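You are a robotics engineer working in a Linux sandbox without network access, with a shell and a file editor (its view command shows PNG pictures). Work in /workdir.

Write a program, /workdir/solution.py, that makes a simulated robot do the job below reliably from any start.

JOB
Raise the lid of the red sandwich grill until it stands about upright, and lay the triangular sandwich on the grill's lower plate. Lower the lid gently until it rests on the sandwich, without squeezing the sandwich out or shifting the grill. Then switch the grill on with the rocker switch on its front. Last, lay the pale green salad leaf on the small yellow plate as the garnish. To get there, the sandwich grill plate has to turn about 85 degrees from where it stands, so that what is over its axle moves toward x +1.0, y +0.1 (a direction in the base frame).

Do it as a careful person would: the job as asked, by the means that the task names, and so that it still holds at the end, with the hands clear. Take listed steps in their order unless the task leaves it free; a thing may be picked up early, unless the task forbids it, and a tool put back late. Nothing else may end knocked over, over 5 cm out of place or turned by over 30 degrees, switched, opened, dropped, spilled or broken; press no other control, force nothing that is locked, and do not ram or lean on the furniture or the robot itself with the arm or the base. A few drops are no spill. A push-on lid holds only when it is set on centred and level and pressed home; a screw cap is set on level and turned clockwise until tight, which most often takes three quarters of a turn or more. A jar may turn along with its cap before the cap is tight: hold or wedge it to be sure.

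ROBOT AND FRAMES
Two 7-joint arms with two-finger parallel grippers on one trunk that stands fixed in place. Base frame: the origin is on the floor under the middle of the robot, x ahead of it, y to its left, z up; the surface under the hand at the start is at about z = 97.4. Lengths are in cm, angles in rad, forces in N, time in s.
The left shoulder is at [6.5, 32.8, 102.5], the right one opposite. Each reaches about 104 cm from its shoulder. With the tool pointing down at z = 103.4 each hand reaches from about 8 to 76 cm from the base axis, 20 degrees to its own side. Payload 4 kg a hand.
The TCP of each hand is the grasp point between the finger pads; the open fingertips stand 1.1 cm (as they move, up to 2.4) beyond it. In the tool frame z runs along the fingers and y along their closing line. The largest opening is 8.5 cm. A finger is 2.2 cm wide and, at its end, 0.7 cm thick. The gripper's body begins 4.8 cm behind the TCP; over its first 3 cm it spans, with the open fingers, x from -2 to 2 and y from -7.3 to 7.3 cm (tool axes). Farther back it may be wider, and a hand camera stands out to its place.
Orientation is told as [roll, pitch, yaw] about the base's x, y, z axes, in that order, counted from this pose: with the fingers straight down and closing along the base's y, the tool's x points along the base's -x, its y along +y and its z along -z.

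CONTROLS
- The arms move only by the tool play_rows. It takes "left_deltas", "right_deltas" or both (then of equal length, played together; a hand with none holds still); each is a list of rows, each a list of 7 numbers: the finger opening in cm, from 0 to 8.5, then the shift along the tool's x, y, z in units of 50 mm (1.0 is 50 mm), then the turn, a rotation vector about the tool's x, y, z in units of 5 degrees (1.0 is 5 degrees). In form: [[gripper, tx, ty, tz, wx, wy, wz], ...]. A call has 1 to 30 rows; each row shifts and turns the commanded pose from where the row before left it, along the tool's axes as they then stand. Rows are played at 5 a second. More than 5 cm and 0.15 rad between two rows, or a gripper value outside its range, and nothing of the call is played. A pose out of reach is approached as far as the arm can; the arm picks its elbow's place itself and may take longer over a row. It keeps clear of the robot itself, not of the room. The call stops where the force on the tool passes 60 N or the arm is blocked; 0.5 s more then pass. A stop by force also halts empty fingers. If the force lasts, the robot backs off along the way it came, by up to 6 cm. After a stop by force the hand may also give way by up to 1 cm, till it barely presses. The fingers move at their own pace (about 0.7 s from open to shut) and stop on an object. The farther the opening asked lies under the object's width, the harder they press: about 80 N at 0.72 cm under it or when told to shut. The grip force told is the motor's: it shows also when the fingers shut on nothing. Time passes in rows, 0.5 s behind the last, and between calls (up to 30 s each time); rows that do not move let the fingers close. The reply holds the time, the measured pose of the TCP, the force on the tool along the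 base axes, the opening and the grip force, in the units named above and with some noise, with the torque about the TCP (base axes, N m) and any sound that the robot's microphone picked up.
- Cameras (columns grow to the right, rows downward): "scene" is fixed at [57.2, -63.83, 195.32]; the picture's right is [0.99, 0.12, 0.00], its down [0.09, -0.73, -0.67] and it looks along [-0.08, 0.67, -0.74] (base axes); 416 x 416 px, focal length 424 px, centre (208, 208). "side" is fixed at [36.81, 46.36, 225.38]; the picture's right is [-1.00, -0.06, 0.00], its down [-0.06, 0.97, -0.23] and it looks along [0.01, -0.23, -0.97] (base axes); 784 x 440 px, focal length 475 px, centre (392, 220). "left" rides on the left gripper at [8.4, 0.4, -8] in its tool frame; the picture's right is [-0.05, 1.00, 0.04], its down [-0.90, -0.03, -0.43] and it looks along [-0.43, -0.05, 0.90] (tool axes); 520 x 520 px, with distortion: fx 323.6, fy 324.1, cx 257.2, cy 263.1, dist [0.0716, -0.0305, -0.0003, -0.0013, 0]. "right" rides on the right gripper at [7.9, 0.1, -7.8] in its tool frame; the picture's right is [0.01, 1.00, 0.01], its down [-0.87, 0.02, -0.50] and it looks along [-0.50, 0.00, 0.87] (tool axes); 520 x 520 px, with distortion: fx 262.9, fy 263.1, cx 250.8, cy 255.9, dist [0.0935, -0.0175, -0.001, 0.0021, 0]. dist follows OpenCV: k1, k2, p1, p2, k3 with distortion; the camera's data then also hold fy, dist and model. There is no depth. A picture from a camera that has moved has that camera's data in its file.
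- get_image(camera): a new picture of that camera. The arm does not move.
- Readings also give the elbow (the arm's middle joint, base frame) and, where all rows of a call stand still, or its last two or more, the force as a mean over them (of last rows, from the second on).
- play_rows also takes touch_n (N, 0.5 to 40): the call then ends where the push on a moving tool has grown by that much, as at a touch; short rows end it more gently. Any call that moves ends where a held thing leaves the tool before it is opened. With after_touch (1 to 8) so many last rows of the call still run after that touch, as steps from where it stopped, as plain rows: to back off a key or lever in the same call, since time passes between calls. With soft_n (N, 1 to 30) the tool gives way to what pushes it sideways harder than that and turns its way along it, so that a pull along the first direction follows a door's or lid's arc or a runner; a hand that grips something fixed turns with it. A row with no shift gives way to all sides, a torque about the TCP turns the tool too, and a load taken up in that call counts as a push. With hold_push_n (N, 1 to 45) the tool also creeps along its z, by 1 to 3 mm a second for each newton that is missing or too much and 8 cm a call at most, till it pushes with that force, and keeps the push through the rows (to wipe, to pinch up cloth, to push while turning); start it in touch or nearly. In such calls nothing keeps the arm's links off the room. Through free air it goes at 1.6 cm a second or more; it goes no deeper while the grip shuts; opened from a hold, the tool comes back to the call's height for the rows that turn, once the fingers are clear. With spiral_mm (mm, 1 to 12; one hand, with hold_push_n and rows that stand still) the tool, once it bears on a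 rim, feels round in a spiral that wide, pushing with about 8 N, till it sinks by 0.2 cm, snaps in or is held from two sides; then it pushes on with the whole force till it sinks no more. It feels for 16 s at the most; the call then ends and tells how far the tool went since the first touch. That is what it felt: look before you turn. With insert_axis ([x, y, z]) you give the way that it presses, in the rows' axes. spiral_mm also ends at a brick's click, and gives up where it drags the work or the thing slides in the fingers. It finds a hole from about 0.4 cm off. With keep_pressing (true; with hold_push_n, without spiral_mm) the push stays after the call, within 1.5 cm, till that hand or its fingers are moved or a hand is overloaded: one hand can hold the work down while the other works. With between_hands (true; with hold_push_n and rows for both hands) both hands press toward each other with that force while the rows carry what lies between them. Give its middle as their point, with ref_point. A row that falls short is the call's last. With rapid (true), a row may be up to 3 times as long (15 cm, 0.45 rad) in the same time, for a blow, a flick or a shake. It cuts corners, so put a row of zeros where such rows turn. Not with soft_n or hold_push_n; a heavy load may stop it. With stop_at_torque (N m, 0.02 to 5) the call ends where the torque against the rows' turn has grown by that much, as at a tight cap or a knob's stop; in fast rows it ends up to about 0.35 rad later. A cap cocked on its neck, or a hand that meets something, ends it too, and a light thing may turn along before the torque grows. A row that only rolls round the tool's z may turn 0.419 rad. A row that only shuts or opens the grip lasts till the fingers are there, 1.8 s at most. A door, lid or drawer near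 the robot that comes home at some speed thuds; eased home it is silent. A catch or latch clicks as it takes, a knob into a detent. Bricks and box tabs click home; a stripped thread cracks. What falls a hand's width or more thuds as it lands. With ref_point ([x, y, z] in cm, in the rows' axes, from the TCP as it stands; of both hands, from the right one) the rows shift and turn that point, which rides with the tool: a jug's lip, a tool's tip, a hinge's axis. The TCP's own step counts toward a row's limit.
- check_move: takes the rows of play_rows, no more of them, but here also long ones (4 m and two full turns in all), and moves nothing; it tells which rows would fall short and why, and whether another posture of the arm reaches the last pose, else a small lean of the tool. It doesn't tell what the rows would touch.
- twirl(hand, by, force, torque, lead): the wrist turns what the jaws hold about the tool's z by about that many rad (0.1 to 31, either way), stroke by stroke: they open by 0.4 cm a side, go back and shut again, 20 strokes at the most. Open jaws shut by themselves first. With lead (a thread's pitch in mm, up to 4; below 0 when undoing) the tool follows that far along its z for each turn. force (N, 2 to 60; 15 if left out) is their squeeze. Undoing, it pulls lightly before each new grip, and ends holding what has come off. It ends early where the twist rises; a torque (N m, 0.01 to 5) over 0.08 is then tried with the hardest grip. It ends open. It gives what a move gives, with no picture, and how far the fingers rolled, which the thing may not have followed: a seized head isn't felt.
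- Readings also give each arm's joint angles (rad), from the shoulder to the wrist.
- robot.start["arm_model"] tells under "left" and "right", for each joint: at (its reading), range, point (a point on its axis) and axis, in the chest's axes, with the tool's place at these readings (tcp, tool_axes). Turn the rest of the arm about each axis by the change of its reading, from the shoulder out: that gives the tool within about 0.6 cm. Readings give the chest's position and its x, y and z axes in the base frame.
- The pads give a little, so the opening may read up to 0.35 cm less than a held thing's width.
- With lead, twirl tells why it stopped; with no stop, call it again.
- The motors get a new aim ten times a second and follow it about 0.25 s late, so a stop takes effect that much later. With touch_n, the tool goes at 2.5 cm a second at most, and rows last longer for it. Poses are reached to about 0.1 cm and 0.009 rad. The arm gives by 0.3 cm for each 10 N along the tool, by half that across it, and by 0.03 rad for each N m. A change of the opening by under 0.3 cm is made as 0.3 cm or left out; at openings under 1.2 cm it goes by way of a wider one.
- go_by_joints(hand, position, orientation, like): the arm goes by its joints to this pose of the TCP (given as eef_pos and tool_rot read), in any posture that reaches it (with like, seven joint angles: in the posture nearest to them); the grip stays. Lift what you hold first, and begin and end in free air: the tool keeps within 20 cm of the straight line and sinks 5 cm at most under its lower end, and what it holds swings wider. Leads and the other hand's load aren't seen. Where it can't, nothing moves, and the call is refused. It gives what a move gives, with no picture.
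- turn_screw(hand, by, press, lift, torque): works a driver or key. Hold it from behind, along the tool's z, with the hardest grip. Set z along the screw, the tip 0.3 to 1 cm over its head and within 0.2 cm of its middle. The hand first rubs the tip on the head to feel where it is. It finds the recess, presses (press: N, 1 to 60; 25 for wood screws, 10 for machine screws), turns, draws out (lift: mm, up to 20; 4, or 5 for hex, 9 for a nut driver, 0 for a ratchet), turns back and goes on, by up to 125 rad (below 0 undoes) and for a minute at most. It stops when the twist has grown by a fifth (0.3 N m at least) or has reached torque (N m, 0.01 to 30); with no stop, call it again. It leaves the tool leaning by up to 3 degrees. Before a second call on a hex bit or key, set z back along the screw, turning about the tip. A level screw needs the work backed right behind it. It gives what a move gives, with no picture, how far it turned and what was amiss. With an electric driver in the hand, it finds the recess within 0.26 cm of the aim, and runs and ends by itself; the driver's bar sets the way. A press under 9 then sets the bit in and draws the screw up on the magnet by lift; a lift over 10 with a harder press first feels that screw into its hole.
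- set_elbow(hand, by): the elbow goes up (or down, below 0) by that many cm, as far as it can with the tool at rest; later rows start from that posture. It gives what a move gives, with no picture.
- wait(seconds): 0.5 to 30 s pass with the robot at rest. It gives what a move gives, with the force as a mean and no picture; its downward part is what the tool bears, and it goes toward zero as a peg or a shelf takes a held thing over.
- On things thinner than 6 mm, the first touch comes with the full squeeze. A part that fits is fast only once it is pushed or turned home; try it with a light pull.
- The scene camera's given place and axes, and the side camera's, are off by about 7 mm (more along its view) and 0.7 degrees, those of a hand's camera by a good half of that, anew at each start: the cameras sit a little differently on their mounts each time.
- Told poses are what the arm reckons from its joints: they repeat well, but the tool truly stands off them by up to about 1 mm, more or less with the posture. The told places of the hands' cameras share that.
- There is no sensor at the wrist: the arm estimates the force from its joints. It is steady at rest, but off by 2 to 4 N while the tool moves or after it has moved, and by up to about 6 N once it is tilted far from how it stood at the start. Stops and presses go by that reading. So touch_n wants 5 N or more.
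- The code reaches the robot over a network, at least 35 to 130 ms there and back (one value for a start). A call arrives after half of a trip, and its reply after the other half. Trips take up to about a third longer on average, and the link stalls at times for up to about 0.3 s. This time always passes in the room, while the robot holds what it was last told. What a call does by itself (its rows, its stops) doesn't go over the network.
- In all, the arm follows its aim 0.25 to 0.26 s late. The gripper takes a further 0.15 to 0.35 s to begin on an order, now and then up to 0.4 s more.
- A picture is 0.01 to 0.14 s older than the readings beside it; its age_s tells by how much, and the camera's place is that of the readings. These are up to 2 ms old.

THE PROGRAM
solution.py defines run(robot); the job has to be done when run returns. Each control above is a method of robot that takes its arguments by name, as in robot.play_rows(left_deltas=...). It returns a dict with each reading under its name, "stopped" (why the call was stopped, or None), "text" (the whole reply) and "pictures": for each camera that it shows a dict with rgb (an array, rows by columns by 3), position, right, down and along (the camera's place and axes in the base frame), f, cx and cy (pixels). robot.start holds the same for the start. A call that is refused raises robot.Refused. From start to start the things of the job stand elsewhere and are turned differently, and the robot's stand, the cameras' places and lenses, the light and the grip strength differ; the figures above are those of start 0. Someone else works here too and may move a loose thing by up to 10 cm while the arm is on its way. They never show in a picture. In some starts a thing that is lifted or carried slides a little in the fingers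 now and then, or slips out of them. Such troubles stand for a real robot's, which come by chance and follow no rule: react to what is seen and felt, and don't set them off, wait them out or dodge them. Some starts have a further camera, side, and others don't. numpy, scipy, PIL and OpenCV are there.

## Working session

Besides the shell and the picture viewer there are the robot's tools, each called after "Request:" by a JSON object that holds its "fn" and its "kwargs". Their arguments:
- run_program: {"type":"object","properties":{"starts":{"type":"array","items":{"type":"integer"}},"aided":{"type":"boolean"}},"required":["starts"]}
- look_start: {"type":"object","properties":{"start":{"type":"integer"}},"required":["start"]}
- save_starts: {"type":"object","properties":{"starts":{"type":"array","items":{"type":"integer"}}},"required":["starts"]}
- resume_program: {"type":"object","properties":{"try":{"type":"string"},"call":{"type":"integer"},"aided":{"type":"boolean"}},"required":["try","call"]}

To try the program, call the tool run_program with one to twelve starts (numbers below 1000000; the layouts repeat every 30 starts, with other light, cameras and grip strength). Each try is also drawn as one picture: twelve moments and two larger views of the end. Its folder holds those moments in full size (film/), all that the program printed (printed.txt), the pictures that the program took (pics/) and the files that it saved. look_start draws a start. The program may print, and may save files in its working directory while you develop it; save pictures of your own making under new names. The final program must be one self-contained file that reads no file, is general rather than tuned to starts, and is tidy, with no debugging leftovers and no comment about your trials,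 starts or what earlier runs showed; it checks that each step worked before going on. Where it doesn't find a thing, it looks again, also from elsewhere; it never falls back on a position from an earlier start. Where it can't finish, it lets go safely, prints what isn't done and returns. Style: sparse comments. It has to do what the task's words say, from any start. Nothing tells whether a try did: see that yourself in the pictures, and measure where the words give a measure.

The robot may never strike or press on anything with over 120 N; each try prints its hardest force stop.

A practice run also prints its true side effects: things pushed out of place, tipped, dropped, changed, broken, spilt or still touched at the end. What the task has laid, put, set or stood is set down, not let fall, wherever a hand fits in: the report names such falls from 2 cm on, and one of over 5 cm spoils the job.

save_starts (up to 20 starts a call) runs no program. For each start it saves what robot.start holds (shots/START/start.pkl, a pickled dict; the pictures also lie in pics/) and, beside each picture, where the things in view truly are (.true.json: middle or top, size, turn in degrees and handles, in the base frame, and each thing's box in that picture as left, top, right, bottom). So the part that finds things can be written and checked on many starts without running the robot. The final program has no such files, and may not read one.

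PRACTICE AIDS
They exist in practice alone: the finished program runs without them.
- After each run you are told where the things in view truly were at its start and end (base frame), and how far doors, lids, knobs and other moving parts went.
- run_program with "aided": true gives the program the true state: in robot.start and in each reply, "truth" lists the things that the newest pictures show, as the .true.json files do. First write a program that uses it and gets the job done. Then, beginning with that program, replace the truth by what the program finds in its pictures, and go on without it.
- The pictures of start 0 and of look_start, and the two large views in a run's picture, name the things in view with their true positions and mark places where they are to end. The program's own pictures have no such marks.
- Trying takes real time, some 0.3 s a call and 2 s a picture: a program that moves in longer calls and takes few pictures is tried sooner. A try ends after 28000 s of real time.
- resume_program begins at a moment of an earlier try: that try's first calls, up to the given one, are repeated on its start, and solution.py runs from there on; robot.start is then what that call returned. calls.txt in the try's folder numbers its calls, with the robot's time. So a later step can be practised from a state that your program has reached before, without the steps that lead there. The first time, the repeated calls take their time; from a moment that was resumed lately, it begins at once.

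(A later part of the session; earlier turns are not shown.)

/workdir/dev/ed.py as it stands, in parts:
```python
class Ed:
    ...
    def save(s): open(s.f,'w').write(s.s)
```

```bash
cd /workdir; cat src/e_arm.py src/d_room.py; cat dev/ov.py
```

```text
# ---------------------------------------------------------------- the arms

UPPER_ARM, FOREARM, HAND_LENGTH = 42.1, 31.4, 31.0
EASY_POSTURE = [0.0, 0.0, 0.0, 1.6, 0.0, 1.2, 0.0]


class Arm:
    """One arm. A pose is (position, tool axes); `goal` is the commanded pose, from which rows count."""

    def __init__(self, robot, hand):
        self.robot, self.hand = robot, hand
        self.side = 1 if hand == 'left' else -1
        self.shoulder = np.array([6.5, 32.8 * self.side, 102.5])
        self.opening = OPEN
        self.mount = np.zeros(6)
        self.read(robot.start)
        self.goal = self.p, self.R
        picture = robot.start['pictures'][hand]
        self.eye = (np.array(picture['position']) - self.p) @ self.R
        self.gaze = np.array(picture['along']) @ self.R

    def read(self, reply):
        self.text, self.stopped = reply['text'], reply['stopped']
        self.p = np.array(reply[self.hand + '_eef_pos'])
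        self.R = Rot.from_euler('xyz', reply[self.hand + '_tool_rot']).as_matrix() @ DOWN
        self.force = np.array(reply[self.hand + '_force'])
        self.width = reply[self.hand + '_width']
        self.squeeze = reply[self.hand + '_gripper_force']
        self.joints = np.array(reply[self.hand + '_joint angles'])

    def distance(self, points):
        """As for a Solid: the hand is an obstacle to the other one."""
        balls = np.vstack([hand_balls(self.width), finger_balls(self.width)])
        return (cdist(points, self.p + balls[:, :3] @ self.R.T) - balls[:, 3]).min(1) - 1

    def twist(self, p, R):
        """The tool's turn about its own axis, counted so that it never wraps inside the wrist's range."""
        heading = bearing(p - self.shoulder)
        return heading + (bearing((between(R[:, 2], -UP) @ R @ DOWN)[:, 0]) - heading) % 360

    def strain(self, p, R, straight_wrist=False):
        """0 for an easy pose; about 1 where the arm comes to one of its limits or to the trunk."""
        wrist = p - HAND_LENGTH * R[:, 2] - self.shoulder
        reach = norm(wrist)
        lift = np.arccos(np.clip((UPPER_ARM ** 2 + reach ** 2 - FOREARM ** 2) / (2 * UPPER_ARM * reach), -1, 1))
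        elbow = rz(bearing(wrist)) @ ry(-np.degrees(np.arcsin(wrist[2] / reach) + lift))[:, 0] * UPPER_ARM
        across = np.cross(R[:, 2], wrist - elbow)
        bend = bearing([(wrist - elbow) @ R[:, 2], norm(across)])
        roll = max(abs(bearing([across @ R[:, 1], across @ R[:, 0]])), abs(self.twist(p, R) - bearing(p - self.shoulder) - 180))
        limits = [0, (reach - 67) / 4, (38 - reach) / 10, (bend - 100) / 15, (26 - norm((wrist + self.shoulder)[:2])) / 12]
        return max(limits + ([] if straight_wrist else [(35 - bend) / 30, (roll - 110) / 45]))

    def line(self, start, end, step=4.0, turn=7.5):
        """Poses from after `start` up to `end`, at most `step` cm and `turn` degrees apart."""
        (p0, R0), (p1, R1) = start, end
        swing = Rot.from_matrix(between(R0[:, 2], R1[:, 2])).as_rotvec()
        t0, t1 = self.twist(p0, R0), self.twist(p1, R1)
        count = int(max(norm(p1 - p0) / step, (abs(t1 - t0) + 1.2 * np.degrees(norm(swing))) / turn)) + 1
        return [(p0 + (p1 - p0) * s, between(-UP, Rot.from_rotvec(swing * s).apply(R0[:, 2])) @ rz(t0 + (t1 - t0) * s) @ DOWN)
                for s in np.arange(1, count + 1) / count]

    def path(self, stops, **pace):
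        return [pose for a, b in zip([self.goal, *stops], stops) for pose in self.line(a, b, **pace)]

    def rows(self, poses, openings=None):
        openings = [self.opening] * len(poses) if openings is None else openings
        return [[float(opening), *((p1 - p0) @ R0 / 5).tolist(), *(Rot.from_matrix(R0.T @ R1).as_rotvec(degrees=True) / 5).tolist()]
                for (p0, R0), (p1, R1), opening in zip([self.goal, *poses], poses, openings)]

    def play(self, poses, openings=None, **options):
        """Plays one row a pose; tells whether the last one was reached."""
        rows = self.rows(poses, openings)
        self.opening = rows[-1][0]
        for i in range(0, len(rows), 30):
            self.read(self.robot.play_rows(**{self.hand + '_deltas': rows[i:i + 30]}, **options))
            if self.stopped or 'out of reach' in self.text or norm(self.p - poses[:i + 30][-1][0]) > 2:
                self.goal = self.p, self.R
                return False
        self.goal = poses[-1]
        return True

    def go(self, *stops, step=4.0, turn=7.5, **options):
        return self.play(self.path(stops, step=step, turn=turn), **options)

    def settle(self, pose):
        """In free air: takes out what is left between the measured pose and this one."""
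        self.goal = self.p, self.R
        return self.go(pose, step=2)

    def grip(self, opening):
        for _ in range(3):
            if self.play([self.goal], [opening]):
                return

    def swing_to(self, pose):
        p, R = pose
        try:
            self.read(self.robot.go_by_joints(hand=self.hand, position=p.tolist(), like=EASY_POSTURE,
                                              orientation=Rot.from_matrix(R @ DOWN).as_euler('xyz').tolist()))
        except self.robot.Refused:
            return False
        self.goal = self.p, self.R
        return norm(self.p - p) < 2

    def viewpoint(self, eye, target, twist):
        """The tool pose that has the camera at `eye`, looking at `target`."""
        R = rz(twist) @ DOWN
        R = between(R @ self.gaze, np.subtract(target, eye)) @ R
        return np.array(eye, float) - R @ self.eye, R

    def view(self):
        reply = self.robot.get_image(camera=self.hand)
        return View(reply['pictures'][self.hand], self.p, self.R, self.width, self.mount)


# ---------------------------------------------------------------- clearance

class Solid:
    """A convex obstacle, given by model points at a pose."""

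    def __init__(self, pose, points, tilt=0):
        self.normals = BALL @ (rz(pose[3]) @ ry(tilt)).T
        self.offsets = (placed(pose, points) @ self.normals.T).max(0)

    def distance(self, points):
        return (points @ self.normals.T - self.offsets).max(1)


# What stands round the grill, in the grill's frame.
COUNTER_EDGE = -40
OVEN = box([-11.5, 29.8, 0], [22, 80, 26.8])
COOKER = prism(ring(16) * 13 + [-0.3, -40.6, 0], 0, 26.5)
NEIGHBOURS = [
    OVEN, COOKER,
    box([-14.7, 31.5, 2], [-11, 36.5, 23]),      # oven dials
    box([-16, 40, 20], [-11, 80, 26]),           # oven handle
    box([-3.5, -30, 14], [3, -24.4, 18.5]),      # cooker handle
    box([-14.8, -43, 3], [-12, -38, 8]),         # cooker dial
    box([-38, -70, 0], [-18, -43, 9.5]),         # cups
    box([-38, 50, 0], [-14, 75, 5.5]),           # bread
    box([-5.5, -90, 50], [25, 24, 120]),         # wall cupboard
    box([-10.5, -90, 57], [25, 24, 120]),        # its handles
    box([23, -90, 0], [40, 90, 120]),            # wall
]


def grill_solids(pose):
    angle = pose[5]
    lid = [LID, box([-13.5, -14.5, 6.2], [12, 14.5, 9]), *HANDLE]
    return ([Solid(pose, BODY), Solid(pose, box([-13.4, -14.5, 5], [14, 14.5, 6.3]))]
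            + [Solid(pose, with_lid(part, angle), angle) for part in lid])


SHUT_TIPS = box([-1, -0.6, 2.3], [1, 0.6, 2.3])


def finger_balls(opening):
    """Balls (x, y, z, radius) in the tool frame that fill the finger pads."""
    y, tip = opening / 2 + 0.35, tip_reach(opening)
    return np.array([(x, s * y, tip - z, 0.5) for x in (-0.6, 0.6) for s in (-1, 1) for z in (0.5, 2.3)])


def hand_balls(opening):
    """The same for the finger links, the gripper's body, the cameras and the wrist."""
    half, tip = opening / 2, tip_reach(opening)
    balls = [(0, 0, -9.6, 3.9), (0, 0, -13, 4), (0, 0, -18, 4.4), (0, 0, -24, 4.8), (0, 0, -31, 6),
             (8.9, 0, -9.2, 2.9), (5.5, 0, -11.5, 1.6), (6.3, 0, -15.7, 2.3)]
    for s in (-1, 1):
        balls += [(0, s * (half + 1.7), tip - 4.6, 1.7), (0, s * 4.3, -9.3, 2), (6.3, s * 3.6, -15.7, 2.3),
                  (-4.6, s * 0.8, -8.7, 2.3)] + [(x, s * (4.9 + half / 5), -6.6, 1.6) for x in (-0.8, 0.8)]
    return np.array(balls)


def gaps(poses, balls, solids, floor=-np.inf):
    """For each tool pose, the least gap between the balls and the solids or the floor."""
    points = np.concatenate([p + balls[:, :3] @ R.T for p, R in poses])
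    distance = np.min([points[:, 2] - floor] + [s.distance(points) for s in solids], 0)
    return (distance.reshape(len(poses), -1) - balls[:, 3]).min(1)


def tightness(gap):
    """A cost that is 0 from 3 cm of room on and rises ever faster below."""
    return np.maximum(3 - gap, 0) ** 2 / 3


from ds import *
# ov.py cols scale run:i,j,k ...
cols=int(sys.argv[1]); sc=float(sys.argv[2]); ims=[]
for a in sys.argv[3:]:
    r,ix=a.split(':'); L=runlog(r)
    I=[i for i,e in enumerate(L) if ix in e['who']] if not ix[:1].isdigit() else map(int,ix.split(','))
    for i in I: ims.append(label(overlay(L[i],sc,L[min(i+1,len(L)-1)]),f"{r.split('start')[-1]} {i} {L[i]['who'][:14]}"))
sheet(ims,cols,'../pics/s.png')
```

```bash
cd /workdir; python3 -c "
from PIL import Image
a=[Image.open(f'runs/024_start47/pics/{n}_right.png') for n in ('108','119','123','136')]
s=Image.new('RGB',(1040,1040))
for i,x in enumerate(a): s.paste(x,(520*(i%2),520*(i//2)))
s.save('pics/s.png')"; cat src/b_view.py; sed -n 1,110p src/c_things.py
```

```text
# ---------------------------------------------------------------- pictures

MOUNT_SIGMA = np.array([0.25, 0.25, 0.5, 0.004, 0.004, 0.004])


def tip_reach(opening):
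    """How far the fingertips stand beyond the TCP."""
    return float(np.interp(opening, [0, 2, 4, 5.5, 7, 8.5], [2.4, 2.36, 2.18, 1.93, 1.58, 1.1]))


def gripper_parts(opening):
    half, tip = opening / 2, tip_reach(opening)
    parts = [np.vstack([box([-2, -3, -8], [2, 3, -6.3]), box([-3.8, -3, -9], [3.8, 3, -7.5])])]
    for side in ([1, 1, 1], [1, -1, 1]):
        pad = box([-1.1, half, tip - 3.8], [1.1, half + 0.9, tip])
        joint = box([-1.9, half + 0.4, tip - 5.4], [1.9, half + 2.9, tip - 3.7])
        root = box([-2, 1, -9], [2, 7.3, -6.5])
        parts += [np.vstack([pad, box([-0.8, half, tip - 4], [0.8, half + 2, tip - 3])]) * side,
                  np.vstack([joint, root]) * side]
    return parts


class View:
    """A hand camera's picture. `mount` is that camera's shared, estimated offset from its given place."""

    def __init__(self, picture, p, R, opening, mount):
        self.rgb = np.asarray(picture['rgb'], np.float32)
        self.focal = np.array([picture['f'], picture.get('fy', picture['f'])], float)
        self.centre = np.array([picture['cx'], picture['cy']], float) - 0.5
        self.dist = np.array(picture.get('dist', np.zeros(5)), float)
        self.place = np.array(picture['position'], float)
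        self.axes = np.array([picture['right'], picture['down'], picture['along']], float).T
        self.mount = mount
        self.gripper = [p + part @ R.T for part in gripper_parts(opening)]

    def free(self):
        mask = ~self.cover(self.gripper, 12 if self.mount.any() else 24)
        mask[:3] = mask[-3:] = mask[:, :3] = mask[:, -3:] = False
        return mask

    def frame(self, mount=None):
        mount = self.mount if mount is None else mount
        return self.place + self.axes @ mount[:3], self.axes @ Rot.from_rotvec(mount[3:]).as_matrix()

    def flat(self, points, mount=None):
        eye, axes = self.frame(mount)
        q = (np.atleast_2d(points) - eye) @ axes
        return q[:, :2] / np.maximum(q[:, 2:], 0.5)

    def pixels(self, points, mount=None):
        x, y = self.flat(points, mount).T
        k1, k2, p1, p2, k3 = self.dist
        r = x * x + y * y
        fade = np.minimum(1, 2.2 / np.maximum(r, 1e-9))
        gain = np.polyval([k3, k2, k1, 1], r * fade)
        u = x * gain + fade * (2 * p1 * x * y + p2 * (r + 2 * x * x))
        v = y * gain + fade * (2 * p2 * x * y + p1 * (r + 2 * y * y))
        return np.c_[u, v] * self.focal + self.centre

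    def rays(self, uv):
        flat = cv2.undistortPoints(((np.atleast_2d(uv) - self.centre) / self.focal)[:, None], np.eye(3), self.dist)
        d = np.c_[flat[:, 0], np.ones(len(flat))] @ self.frame()[1].T
        return d / np.linalg.norm(d, axis=1, keepdims=True)

    def cover(self, parts, grow=0):
        """The pixels that these convex point sets cover."""
        mask = np.zeros(self.rgb.shape[:2], np.uint8)
        for part in parts:
            i, j, w = self.outline(part, 25)
            uv = self.pixels(part[i] + (part[j] - part[i]) * w)
            cv2.fillPoly(mask, [np.round(uv).astype(np.int32)], 1)
        if grow:
            mask = cv2.dilate(mask, disc(grow))
        return mask > 0

    def outline(self, part, spacing):
        """Samples along a convex point set's silhouette, each as two indices and a weight."""
        flat = self.flat(part) * self.focal
        i = cv2.convexHull(flat.astype(np.float32), returnPoints=False)[:, 0]
        j = np.roll(i, -1)
        counts = np.clip(np.ceil(np.linalg.norm(flat[j] - flat[i], axis=1) / spacing), 1, 60).astype(int)
        w = np.concatenate([np.arange(n) / n for n in counts])
        return np.repeat(i, counts), np.repeat(j, counts), w[:, None]

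    def redness(self):
        r, g, b = np.moveaxis(self.rgb, 2, 0)
        return np.maximum(r - 1.25 * np.maximum(g, b), 0)

    def brightness(self):
        return 110 * np.log1p(self.rgb[..., :2].max(2) / 50)

    def paleness(self):
        return np.maximum(self.rgb @ np.float32([-0.72, 1, 0.5]), 0)

    def yellowness(self):
        return np.maximum(self.rgb[..., :2].min(2) - self.rgb[..., 2], 0)


def disc(radius):
    return cv2.getStructuringElement(cv2.MORPH_ELLIPSE, (2 * radius + 1,) * 2)


def sample(image, uv):
    uv = np.asarray(uv, np.float32)
    grid = uv if uv.ndim == 3 else uv[:, None]
    values = cv2.remap(np.asarray(image, np.float32), grid[..., 0], grid[..., 1], cv2.INTER_LINEAR)
    return values if uv.ndim == 3 else values[:, 0]


def silhouette_edges(view, image, part, hidden, reach):
    """Where the image falls off, going outward across the part's expected silhouette."""
    i, j, w = view.outline(part, 1)
    uv = view.pixels(part[i] + (part[j] - part[i]) * w)
    run = np.cumsum(np.linalg.norm(uv - np.roll(uv, 1, 0), axis=1))
    tangent = np.roll(uv, -2, 0) - np.roll(uv, 2, 0)
    pick = np.unique((run // 5).astype(int), return_index=True)[1]
    i, j, w, uv, tangent = i[pick], j[pick], w[pick], uv[pick], tangent[pick]
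    normal = tangent[:, ::-1] * [1, -1] / np.maximum(np.linalg.norm(tangent, axis=1, keepdims=True), 1e-9)
    normal *= np.sign(np.sum(normal * (uv - uv.mean(0))))
    steps = np.arange(-reach - 3, reach + 4)
    line = uv[:, None] + normal[:, None] * steps[:, None]
    seen = sample(~hidden, line) > 0.99
    profile = cv2.GaussianBlur(sample(image, line), (5, 1), 0.9)
    inner, outer = profile[:, :-4], profile[:, 4:]
    fall = (profile[:, 1:-3] - profile[:, 3:-1]) * (seen[:, :-4] & seen[:, 4:])
    merit = fall * np.clip(1 - outer / np.maximum(inner, 1), 0, 1) * (1 - 0.4 * (steps[2:-2] / (reach + 1)) ** 2)
    at = merit[:, 1:-1].argmax(1) + 1
    n = np.arange(len(at))
    a, b, c = fall[n, at - 1], fall[n, at], fall[n, at + 1]
    shift = steps[at + 2] + np.clip(0.5 * (c - a) / np.maximum(2 * b - a - c, 1e-6), -1, 1)
    visible = seen[:, reach + 1] & seen[:, reach + 5]
    good = visible & (b > 9) & (outer[n, at] < 0.75 * inner[n, at])
    return (i[good], j[good], w[good], (uv + normal * shift[:, None])[good], normal[good]), visible


def fit_outline(views, feature, shape, guess, sigma, reaches=(16, 8, 4), calibrate=False):
    """Fits shape(x) -> (convex parts, things in front) to the views.

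    Returns x, the share of the visible outline that matches, and the share that is visible.
    With `calibrate`, the views' shared camera mount is estimated along with it.
    """
    guess, sigma = np.array(guess, float), np.array(sigma, float)
    images = [feature(v) for v in views]
    n = len(guess)
    z = np.r_[np.zeros(n), views[0].mount / MOUNT_SIGMA] if calibrate else np.zeros(n)

    def errors(z, edges):
        parts = shape(guess + sigma * z[:n])[0]
        mount = z[n:] * MOUNT_SIGMA if calibrate else None
        return np.concatenate([
            np.sum((view.pixels(parts[m][i] * (1 - w) + parts[m][j] * w, mount) - uv) * normal, axis=1)
            for view, m, (i, j, w, uv, normal) in edges])

    def cost(z, edges, width):
        e = errors(z, edges)
        return np.r_[0.5 * np.sign(e) * width * np.sqrt(np.log1p((e / width) ** 2)), z]

    for reach in reaches:
        parts, screens = shape(guess + sigma * z[:n])
        edges, visible = [], []
        for view, image in zip(views, images):
            screened = view.cover(screens, 2 + reach // 2) | ~view.free()
            for m, part in enumerate(parts):
                found, seen = silhouette_edges(view, image, part, screened | view.cover(parts[:m] + parts[m + 1:], 1), reach)
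                edges.append((view, m, found))
                visible.extend(seen)
        if sum(len(e[2][0]) for e in edges) < 12:
            return guess, 0.0, 0.0
        z = least_squares(cost, z, args=(edges, reach / 4), max_nfev=12).x
    match = np.sum(1 / (1 + (errors(z, edges) / 2.5) ** 4)) / max(sum(visible), 1)
    if calibrate and match > 0.5:
        views[0].mount[:] = z[n:] * MOUNT_SIGMA
    return guess + sigma * z[:n], float(match), float(np.mean(visible))


# ---------------------------------------------------------------- the things

def placed(pose, points):
    """Model points at a pose (x, y, z of the foot, yaw, size)."""
    return pose[:3] + np.asarray(points, float) @ rz(pose[3]).T * pose[4]


def local(pose, points):
    return (np.asarray(points, float) - pose[:3]) @ rz(pose[3]) / pose[4]


def prism(plan, lo, hi):
    return np.vstack([plan + UP * lo, plan + UP * hi])


# The grill's own frame: origin under its middle, x toward the hinge. Its pose ends with the lid's angle.
HINGE = np.array([12.55, 0, 7.6])
BAR = np.array([-19.58, 0, 9.1])
BAR_WIDTH = 2.3
BAR_ANGLE = bearing([HINGE[0] - BAR[0], BAR[2] - HINGE[2]])
HOT_PLATE = np.array([-3, 0, 6.3])
ROCKER = np.array([-14.5, -11.75, 3.0])
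LAMP = np.array([-14.1, -9.3, 3.0])
LID_STOP = 100
LID = rounded_box([-13.95, -16, 7.95], [10.27, 16, 12.82], 2.1)
BODY = rounded_box([-14.05, -16.05, 0.97], [11, 16.05, 5.15], np.array([1.72, 1.72, 2.07]))
HANDLE_LINE = BAR + [[5.5, -11.2, 0], [1.2, -11.2, 0], [0, -9.8, 0], [0, 9.8, 0], [1.2, 11.2, 0], [5.5, 11.2, 0]]
HANDLE = [swept(HANDLE_LINE[i:i + 2], 1.25) for i in range(5)]


def with_lid(points, angle):
    return HINGE + (np.asarray(points, float) - HINGE) @ ry(angle).T


def lid_parts(pose):
    return [placed(pose, with_lid(part, pose[5])) for part in (LID, *HANDLE)]


def grill_shape(pose):
    """The grill's red parts, and the black ones that hide some of their outline. The open lid shows no red."""
    if pose[5] > 45:
        return [placed(pose, BODY)], [placed(pose, box([6, -16, 4], [14, 16, 8]))]
    lid, *handle = lid_parts(pose)
    return [lid, placed(pose, BODY)], handle


def red_pixels(view):
    r, g, b = np.moveaxis(cv2.GaussianBlur(view.rgb, (0, 0), 1.5), 2, 0)
    return (r > 55) & (r > 1.8 * np.maximum(g, b)) & (np.abs(g - b) < 0.27 * r) & view.free()


def lid_is_down(view, pose):
    top = view.cover([placed(pose, box([-11, -13, 12.8], [7, 13, 12.8]))]) & view.free()
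    return red_pixels(view)[top].sum() > 0.35 * top.sum()


def red_blob(view):
    """The largest patch of saturated red, as a mask."""
    red = cv2.morphologyEx(red_pixels(view).astype(np.uint8), cv2.MORPH_OPEN, disc(3))
    count, labels = cv2.connectedComponents(cv2.morphologyEx(red, cv2.MORPH_CLOSE, disc(4)))
    weight = np.bincount(labels.ravel(), view.redness().ravel() ** 2, count)
    weight[0] = 0
    blob = labels == weight.argmax()
    return blob if weight.any() and blob.sum() > 2500 else None


def rough_grill(views):
    """A first pose for the shut grill, from the red patches in views from different places."""
    seen = [(v, b) for v, b in ((v, red_blob(v)) for v in views) if b is not None]
    if len(seen) < 2:
        return None
    rays = [v.rays(np.argwhere(b).mean(0)[::-1])[0] for v, b in seen]
    across = [np.eye(3) - np.outer(d, d) for d in rays]
    middle = np.linalg.lstsq(sum(across), sum(a @ v.place for a, (v, _) in zip(across, seen)), rcond=None)[0]
    gains = [((b * 2.0 - 1) * v.free())[::4, ::4] for v, b in seen]
    block = box(LID.min(0) + 0.6, LID.max(0) - 0.6)

    def loss(pose):
        total = 0
        for (view, _), gain in zip(seen, gains):
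            hull = cv2.convexHull(np.round(view.pixels(placed(pose, block)) * 4).astype(np.int32))
            total -= np.sum(gain * cv2.fillConvexPoly(np.zeros(gain.shape, np.uint8), hull, 255, cv2.LINE_AA, 4))
        return total

    first = np.r_[middle + [2, 0, -11], 0, 0.95]
    simplex = np.vstack([first, first + np.diag([3, 3, 3, 10, 0.08])])
    return np.r_[minimize(loss, first, method='Nelder-Mead', options={'initial_simplex': simplex, 'maxfev': 350}).x, 0]


# A loose thing: its convex model, the picture feature it stands out in, the height of its outline,
# the turns to try, and the share of its outline that has to match.
Kind = collections.namedtuple('Kind', 'name points feature level turns match', defaults=[0.65])


def leaf_points():
    y = np.array([-5.85, -3.5, -1, 1.5, 3.5, 5, 6.7])
    half = np.array([1.33, 1.93, 2.35, 2.38, 1.97, 1.41, 0.05])
    z = np.interp(y, [-6, 0, 6], [0.55, 1.6, 0.6])
    return np.vstack([np.c_[half, y, z], np.c_[-half, y, z], [[0, -4, 0.3], [0, 3, 0.3]]])


def sandwich_points():
    corners = [(-6.95, -3.27, 0.63), (6.95, -3.27, 0.63), (0, 2.03, 1.9)]
    return prism(np.vstack([[x, y, 0] + ring(24) * r for x, y, r in corners]), 0.15, 4.55)


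SANDWICH = Kind('sandwich', sandwich_points(), View.brightness, 3.2, range(0, 360, 12))
LEAF = Kind('leaf', leaf_points(), View.brightness, 1.1, range(0, 360, 12))
LEAF_ON_PLATE = LEAF._replace(feature=View.paleness, match=0.78)
PLATE = Kind('plate', prism(ring(72) * 9.2, 1.5, 1.7), View.yellowness, 1.7, [0])
```

View /workdir/pics/s.png

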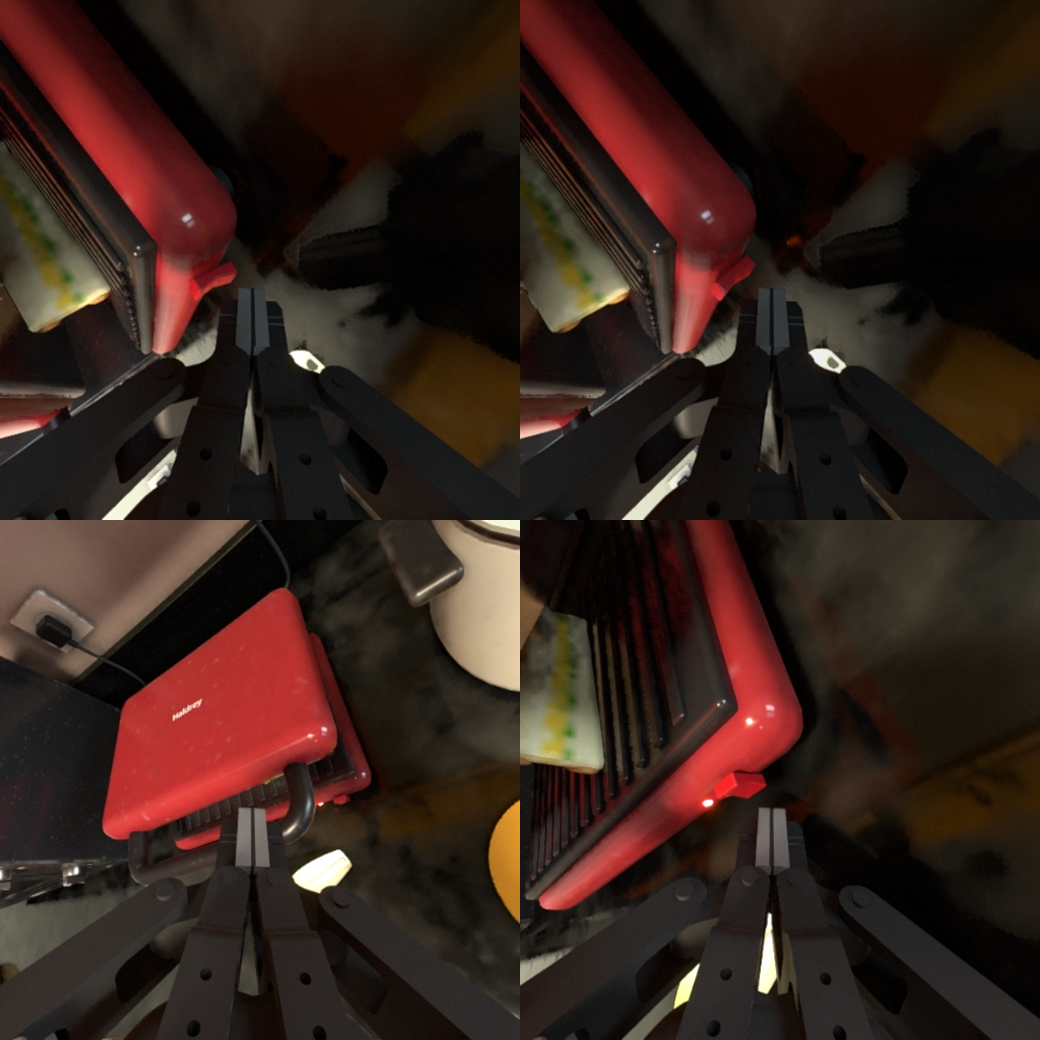

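```bash
cd /workdir; sed -n 1,24p runs/024_start45/dbg.txt | cut -c1-260; echo ......; sed -n 54,76p runs/024_start47/dbg.txt | cut -c1-300; echo ......; grep -n "pick\|plan_grip\|SHORT" runs/024_start48/dbg.txt | head -24 | cut -c1-300
```

```text
 1 r get_ready<_run_code<_run_m  [ 37.34 -33.51 120.9 ] e [ 0.    0.03 -0.03] w8.53/0.1 F [-0.4 -1.  -2.4] q [ 1.3  0.3  1.9  1.3 -0.3  1.9 -2.7]
 JOINTS 9 r get_ready<_run_code<_run_m  [ 38.   -29.98 121.99] e [0. 0. 0.] w8.53/0.1 F [ 0.4 -0.8 -1.8] q [ 0.  -0.3 -0.1  1.6  0.   1.4 -0.3]
* get_ready None
 10 l get_ready<_run_code<_run_m  [ 37.42  33.49 120.99] e [ 0.03 -0.04  0.04] w8.53/0.0 F [-0.6  0.6 -0.7] q [-2.  -0.3 -1.4  1.3 -0.3  1.9 -2.7]
 JOINTS 18 l get_ready<_run_code<_run_m  [ 38.    29.94 122.04] e [0. 0. 0.] w8.53/0.1 F [-0.6  0.6 -2.2] q [ 0.  -0.3 -0.1  1.6  0.   1.4  0.1]
* get_ready None
 22 l travel<look<find_grill<_ru  [ 44.36  22.2  121.34] e [-0.01  0.13 -0.09] w8.53/0.0 F [-0.8  2.4 -1.7] q [-0.3 -0.3 -0.7  1.7  0.3  1.  -1.6]
  VIEW 0 look<find_grill<_run_code<
 24 l travel<look<find_grill<_ru  [ 44.91  14.48 124.56] e [-0.01 -0.05  0.02] w8.53/0.0 F [-1.9  0.9 -2.3] q [-0.1 -0.2 -0.7  1.7  0.5  0.9 -0.9]
  VIEW 1 look<find_grill<_run_code<
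 29 l travel<look<find_grill<_ru  [ 48.47   2.76 124.41] e [-0.01 -0.06  0.04] w8.53/0.1 F [-0.7  1.6 -0.9] q [ 0.2  0.3 -0.8  1.   0.5  1.5  1. ]
  VIEW 2 look<find_grill<_run_code<
   fit find_grill<_ [65.03 12.94 88.11  6.77  0.89 -0.  ] k0.888 m0.99 v0.40 [ 0.04  0.4   0.08 -0.32  0.04 -0.03]
 31 l travel<look<look_at_grill<  [ 43.57   5.4  108.3 ] e [-0.05 -0.06 -0.05] w8.53/0.0 F [-0.7  1.  -1.3] q [ 0.1  0.1 -0.9  1.8  0.6  0.9  1.1]
  VIEW 3 look<look_at_grill<find_gr
 34 l travel<look<look_at_grill<  [ 35.6   12.9  110.94] e [-0.04  0.01  0.09] w8.53/0.1 F [-0.6 -0.2 -0.5] q [-0.  -0.4 -0.4  2.1 -0.3  0.7  1. ]
  VIEW 4 look<look_at_grill<find_gr
   fit find_grill<_ [65.03 12.96 88.08  6.92  0.89  0.  ] k0.893 m0.99 v0.38 [-0.02  0.37 -0.18 -0.38  0.11 -0.17]
* detect sandwich None
   fit spot<detect< [31.65  0.42 88.08  9.91  0.88] k0.878 m0.99 v1.00 
   fit spot<detect< [ 31.67   0.34  88.08 190.24   0.88] k0.877 m0.78 v1.00 
* detect leaf [31.65  0.42 88.08  9.91  0.88]
* find_grill None
* choose_hold Hold(along=0, skew=0, low=42, high=90)
......
   fit refit_grill< [ 64.55  14.58  87.11   5.01   0.9  100.  ] k0.903 m0.93 v0.67 
* raise_lid None
 76 l travel<look<find<load_sand  [ 33.76  35.63 109.24] e [-0.1   0.01 -0.01] w8.47/0.1 F [ 0.   0.6 -0.7] q [-0.7 -0.4 -0.3  2.1 -0.3  1.1  0.4]
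  VIEW 6 look<find<load_sandwich<_r
   fit spot<detect< [ 36.63  45.7   87.11 339.46   0.9 ] k0.903 m1.00 v0.89 
* detect sandwich [ 36.63  45.7   87.11 339.46   0.9 ]
 78 l grip<pick<load_sandwich<_r  [ 33.77  35.62 109.25] e [-0.09 -0.   -0.  ] w8.47/0.0 F [-0.2  0.6 -0.8] q [-0.7 -0.4 -0.3  2.1 -0.3  1.1  0.4]
* plan_grip sandwich (array([36.63, 45.7 , 89.58]), 'tilt20 head-21 tw159', np.float64(4.1))
 80 l travel<pick<load_sandwich<  [34.6  46.41 95.15] e [-0.12 -0.01 -0.03] w8.47/0.0 F [ 0.1 -0.5 -0.7] q [-0.7  0.   0.1  2.2 -0.4  0.8  1.4]
  VIEW 7 pick<load_sandwich<_run_co
   fit spot<detect< [ 36.59  45.7   87.11 339.57   0.9 ] k0.897 m1.00 v1.00 
   fit spot<detect< [ 36.59  45.7   87.11 339.57   0.9 ] k0.897 m1.00 v1.00 
* detect sandwich [ 36.59  45.7   87.11 339.57   0.9 ]
 81 l pick<load_sandwich<_run_co  [34.75 46.43 95.26] e [0.07 0.02 0.08] w8.47/0.2 F [ 0.3  0.7 -2.3] q [-0.7  0.   0.1  2.2 -0.5  0.8  1.4]
 82 l pick<load_sandwich<_run_co  [36.67 45.7  89.67] e [ 0.08 -0.    0.09] w8.47/0.0 F [-0.6 -0.4 -1.1] q [-0.7  0.2  0.   2.3 -0.6  0.5  1.6]
 84 l grip<pick<load_sandwich<_r  [36.63 45.67 89.71] e [ 0.04 -0.03  0.13] w5.88/3.9 F [0.  0.3 1. ] q [-0.7  0.2  0.   2.3 -0.6  0.5  1.6] @sw[36.2,44.5,89.4](None,None)
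 86 l pick<load_sandwich<_run_co  [34.69 46.48 95.25] e [0.01 0.07 0.07] w5.88/4.0 F [-0.1  0.1 -4. ] q [-0.7  0.   0.1  2.2 -0.5  0.8  1.4] @sw[34.2,45.3,94.7](None,None)
  VIEW 8 pick<load_sandwich<_run_co
* holds True
 91 l travel<carry<load_sandwich  [61.92 14.39 98.22] e [ 0.14  0.03 -0.05] w5.88/2.9 F [ 0.2  1.  -0.5] q [ 0.2  0.5 -0.3  1.4  0.4  0.9 -0.9] @sw[62.2,13.3,97.7](None,None)
  VIEW 9 carry<load_sandwich<_run_c
* holds True
 92 l set_down<load_sandwich<_ru  [61.94 14.3  95.36] e [ 0.16 -0.06  0.09] w5.88/3.7 F [-0.1  1.7  1.6] q [ 0.2  0.6 -0.3  1.5  0.5  0.9 -0.9] @sw[62.2,13.2,95.0](None,None)
......
61: 86 l grip<pick<load_sandwich<_r  [ 40.83  39.49 117.04] e [-0.04  0.03  0.03] w8.48/0.1 F [-3.3  3.9  1. ] q [-0.1 -0.3  0.1  1.8  0.   1.  -0.1]
62:* plan_grip sandwich (array([46.99, 39.97, 97.22]), 'tilt40 head22 tw202', np.float64(1.6))
63: 88 l travel<pick<load_sandwich<  [ 42.69  38.14 102.79] e [ 0.04 -0.04 -0.03] w8.48/0.0 F [-2.6  2.6  0.8] q [-0.5 -0.2 -0.5  2.3  0.4  0.4 -0.7]
64:  VIEW 7 pick<load_sandwich<_run_co
68: 89 l pick<load_sandwich<_run_co  [ 42.67  38.12 102.8 ] e [-0.03 -0.06 -0.02] w8.48/0.1 F [-2.   2.6  0. ] q [-0.6 -0.2 -0.6  2.3  0.4  0.4 -0.8]
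69: 91 l pick<load_sandwich<_run_co  [47.03 39.96 97.28] e [-0.01 -0.01  0.06] w8.48/0.0 F [-2.1  2.5  0.5] q [-0.9  0.1 -1.   2.4  1.4  0.4 -1.7] @sw[46.5,41.3,97.2](None,None)
70: 92 l grip<pick<load_sandwich<_r  [47.   39.95 97.32] e [-0.04 -0.02  0.1 ] w6.78/2.7 F [-2.8  2.3  2. ] q [-0.9  0.1 -1.   2.4  1.4  0.4 -1.7]
71: 94 l pick<load_sandwich<_run_co  [ 42.64  38.12 102.83] e [-0.06 -0.06  0.01] w6.75/2.8 F [-1.7  2.6 -0.2] q [-0.6 -0.2 -0.6  2.3  0.4  0.4 -0.7] @sw[42.3,39.4,102.4](None,None)
72:  VIEW 8 pick<load_sandwich<_run_co
137: 188 r feel_counter<switch_on<_ru SHORT [47.16 -2.59 97.48] e [0. 0. 0.] w0.0/18.9 F [ 2.1 -0.8  1.7] q [-1.5 -0.5 -2.1  2.  -0.2  0.3 -1.2] stopped in row 12 (right hand): the force on the tool changed by as much as was asked; the commanded pose now lies on the row's line, as far along as the t
173: 219 r grip<pick<garnish<_run_cod  [ 26.44  10.92 116.98] e [ 0.06 -0.07  0.03] w6.53/0.0 F [ 2.4 -1.9 -2.1] q [ 0.5  0.1 -0.6  1.5 -0.2  1.1  0.7]
174:* plan_grip leaf (array([29.6 , 14.11, 97.76]), 'tilt10 head-68 tw292', np.float64(3.9))
175: 222 r travel<pick<garnish<_run_c  [ 29.46  14.67 100.78] e [0.06 0.07 0.02] w6.53/0.1 F [ 1.  -2.1 -1.5] q [ 1.   0.7 -0.5  1.   0.4  1.6  0.6]
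176:  VIEW 19 pick<garnish<_run_code<_ru
180: 224 r pick<garnish<_run_code<_ru  [ 29.53  14.54 100.79] e [0.05 0.05 0.03] w6.53/0.1 F [-0.7 -3.1 -2.6] q [ 1.   0.7 -0.5  1.   0.4  1.6  0.6]
181: 225 r pick<garnish<_run_code<_ru  [29.67 14.   97.7 ] e [ 0.   -0.   -0.06] w6.53/0.0 F [-0.1 -0.9 -0.6] q [ 0.9  0.7 -0.5  1.1  0.4  1.5  0.6]
182: 226 r grip<pick<garnish<_run_cod  [29.75 14.06 97.97] e [0.08 0.06 0.21] w4.19/4.2 F [ 2.1 -0.6  1.7] q [ 0.9  0.7 -0.5  1.1  0.4  1.5  0.6]
183: 227 r pick<garnish<_run_code<_ru  [29.66 13.98 98.65] e [-0.01 -0.02 -0.01] w4.03/0.7 F [ 0.1  1.1 -1.2] q [ 0.9  0.7 -0.5  1.1  0.4  1.5  0.6] @lf[29.8,14.1,96.2](21.0,0)
184: 228 r grip<pick<garnish<_run_cod SHORT [29.66 13.98 98.64] e [0. 0. 0.] w3.39/1.1 F [ 0.1  1.1 -1.3] q [ 0.9  0.7 -0.5  1.1  0.4  1.5  0.6] stopped in row 1 (right hand): the held thing left the tool; the commanded pose is now the measured one @lf[29.8,14.1,95.9](21.0,0)
185: 229 r grip<pick<garnish<_run_cod  [29.67 13.98 98.65] e [0.01 0.   0.01] w3.39/0.7 F [ 0.1  1.1 -1.3] q [ 0.9  0.7 -0.5  1.1  0.4  1.5  0.6]
186: 230 r pick<garnish<_run_code<_ru  [ 29.52  14.57 100.81] e [0.04 0.08 0.05] w3.39/1.2 F [ 1.4  0.2 -2. ] q [ 1.   0.7 -0.5  1.   0.4  1.6  0.6] @lf[29.6,14.7,98.0](21.0,0)
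187:  VIEW 20 pick<garnish<_run_code<_ru
```

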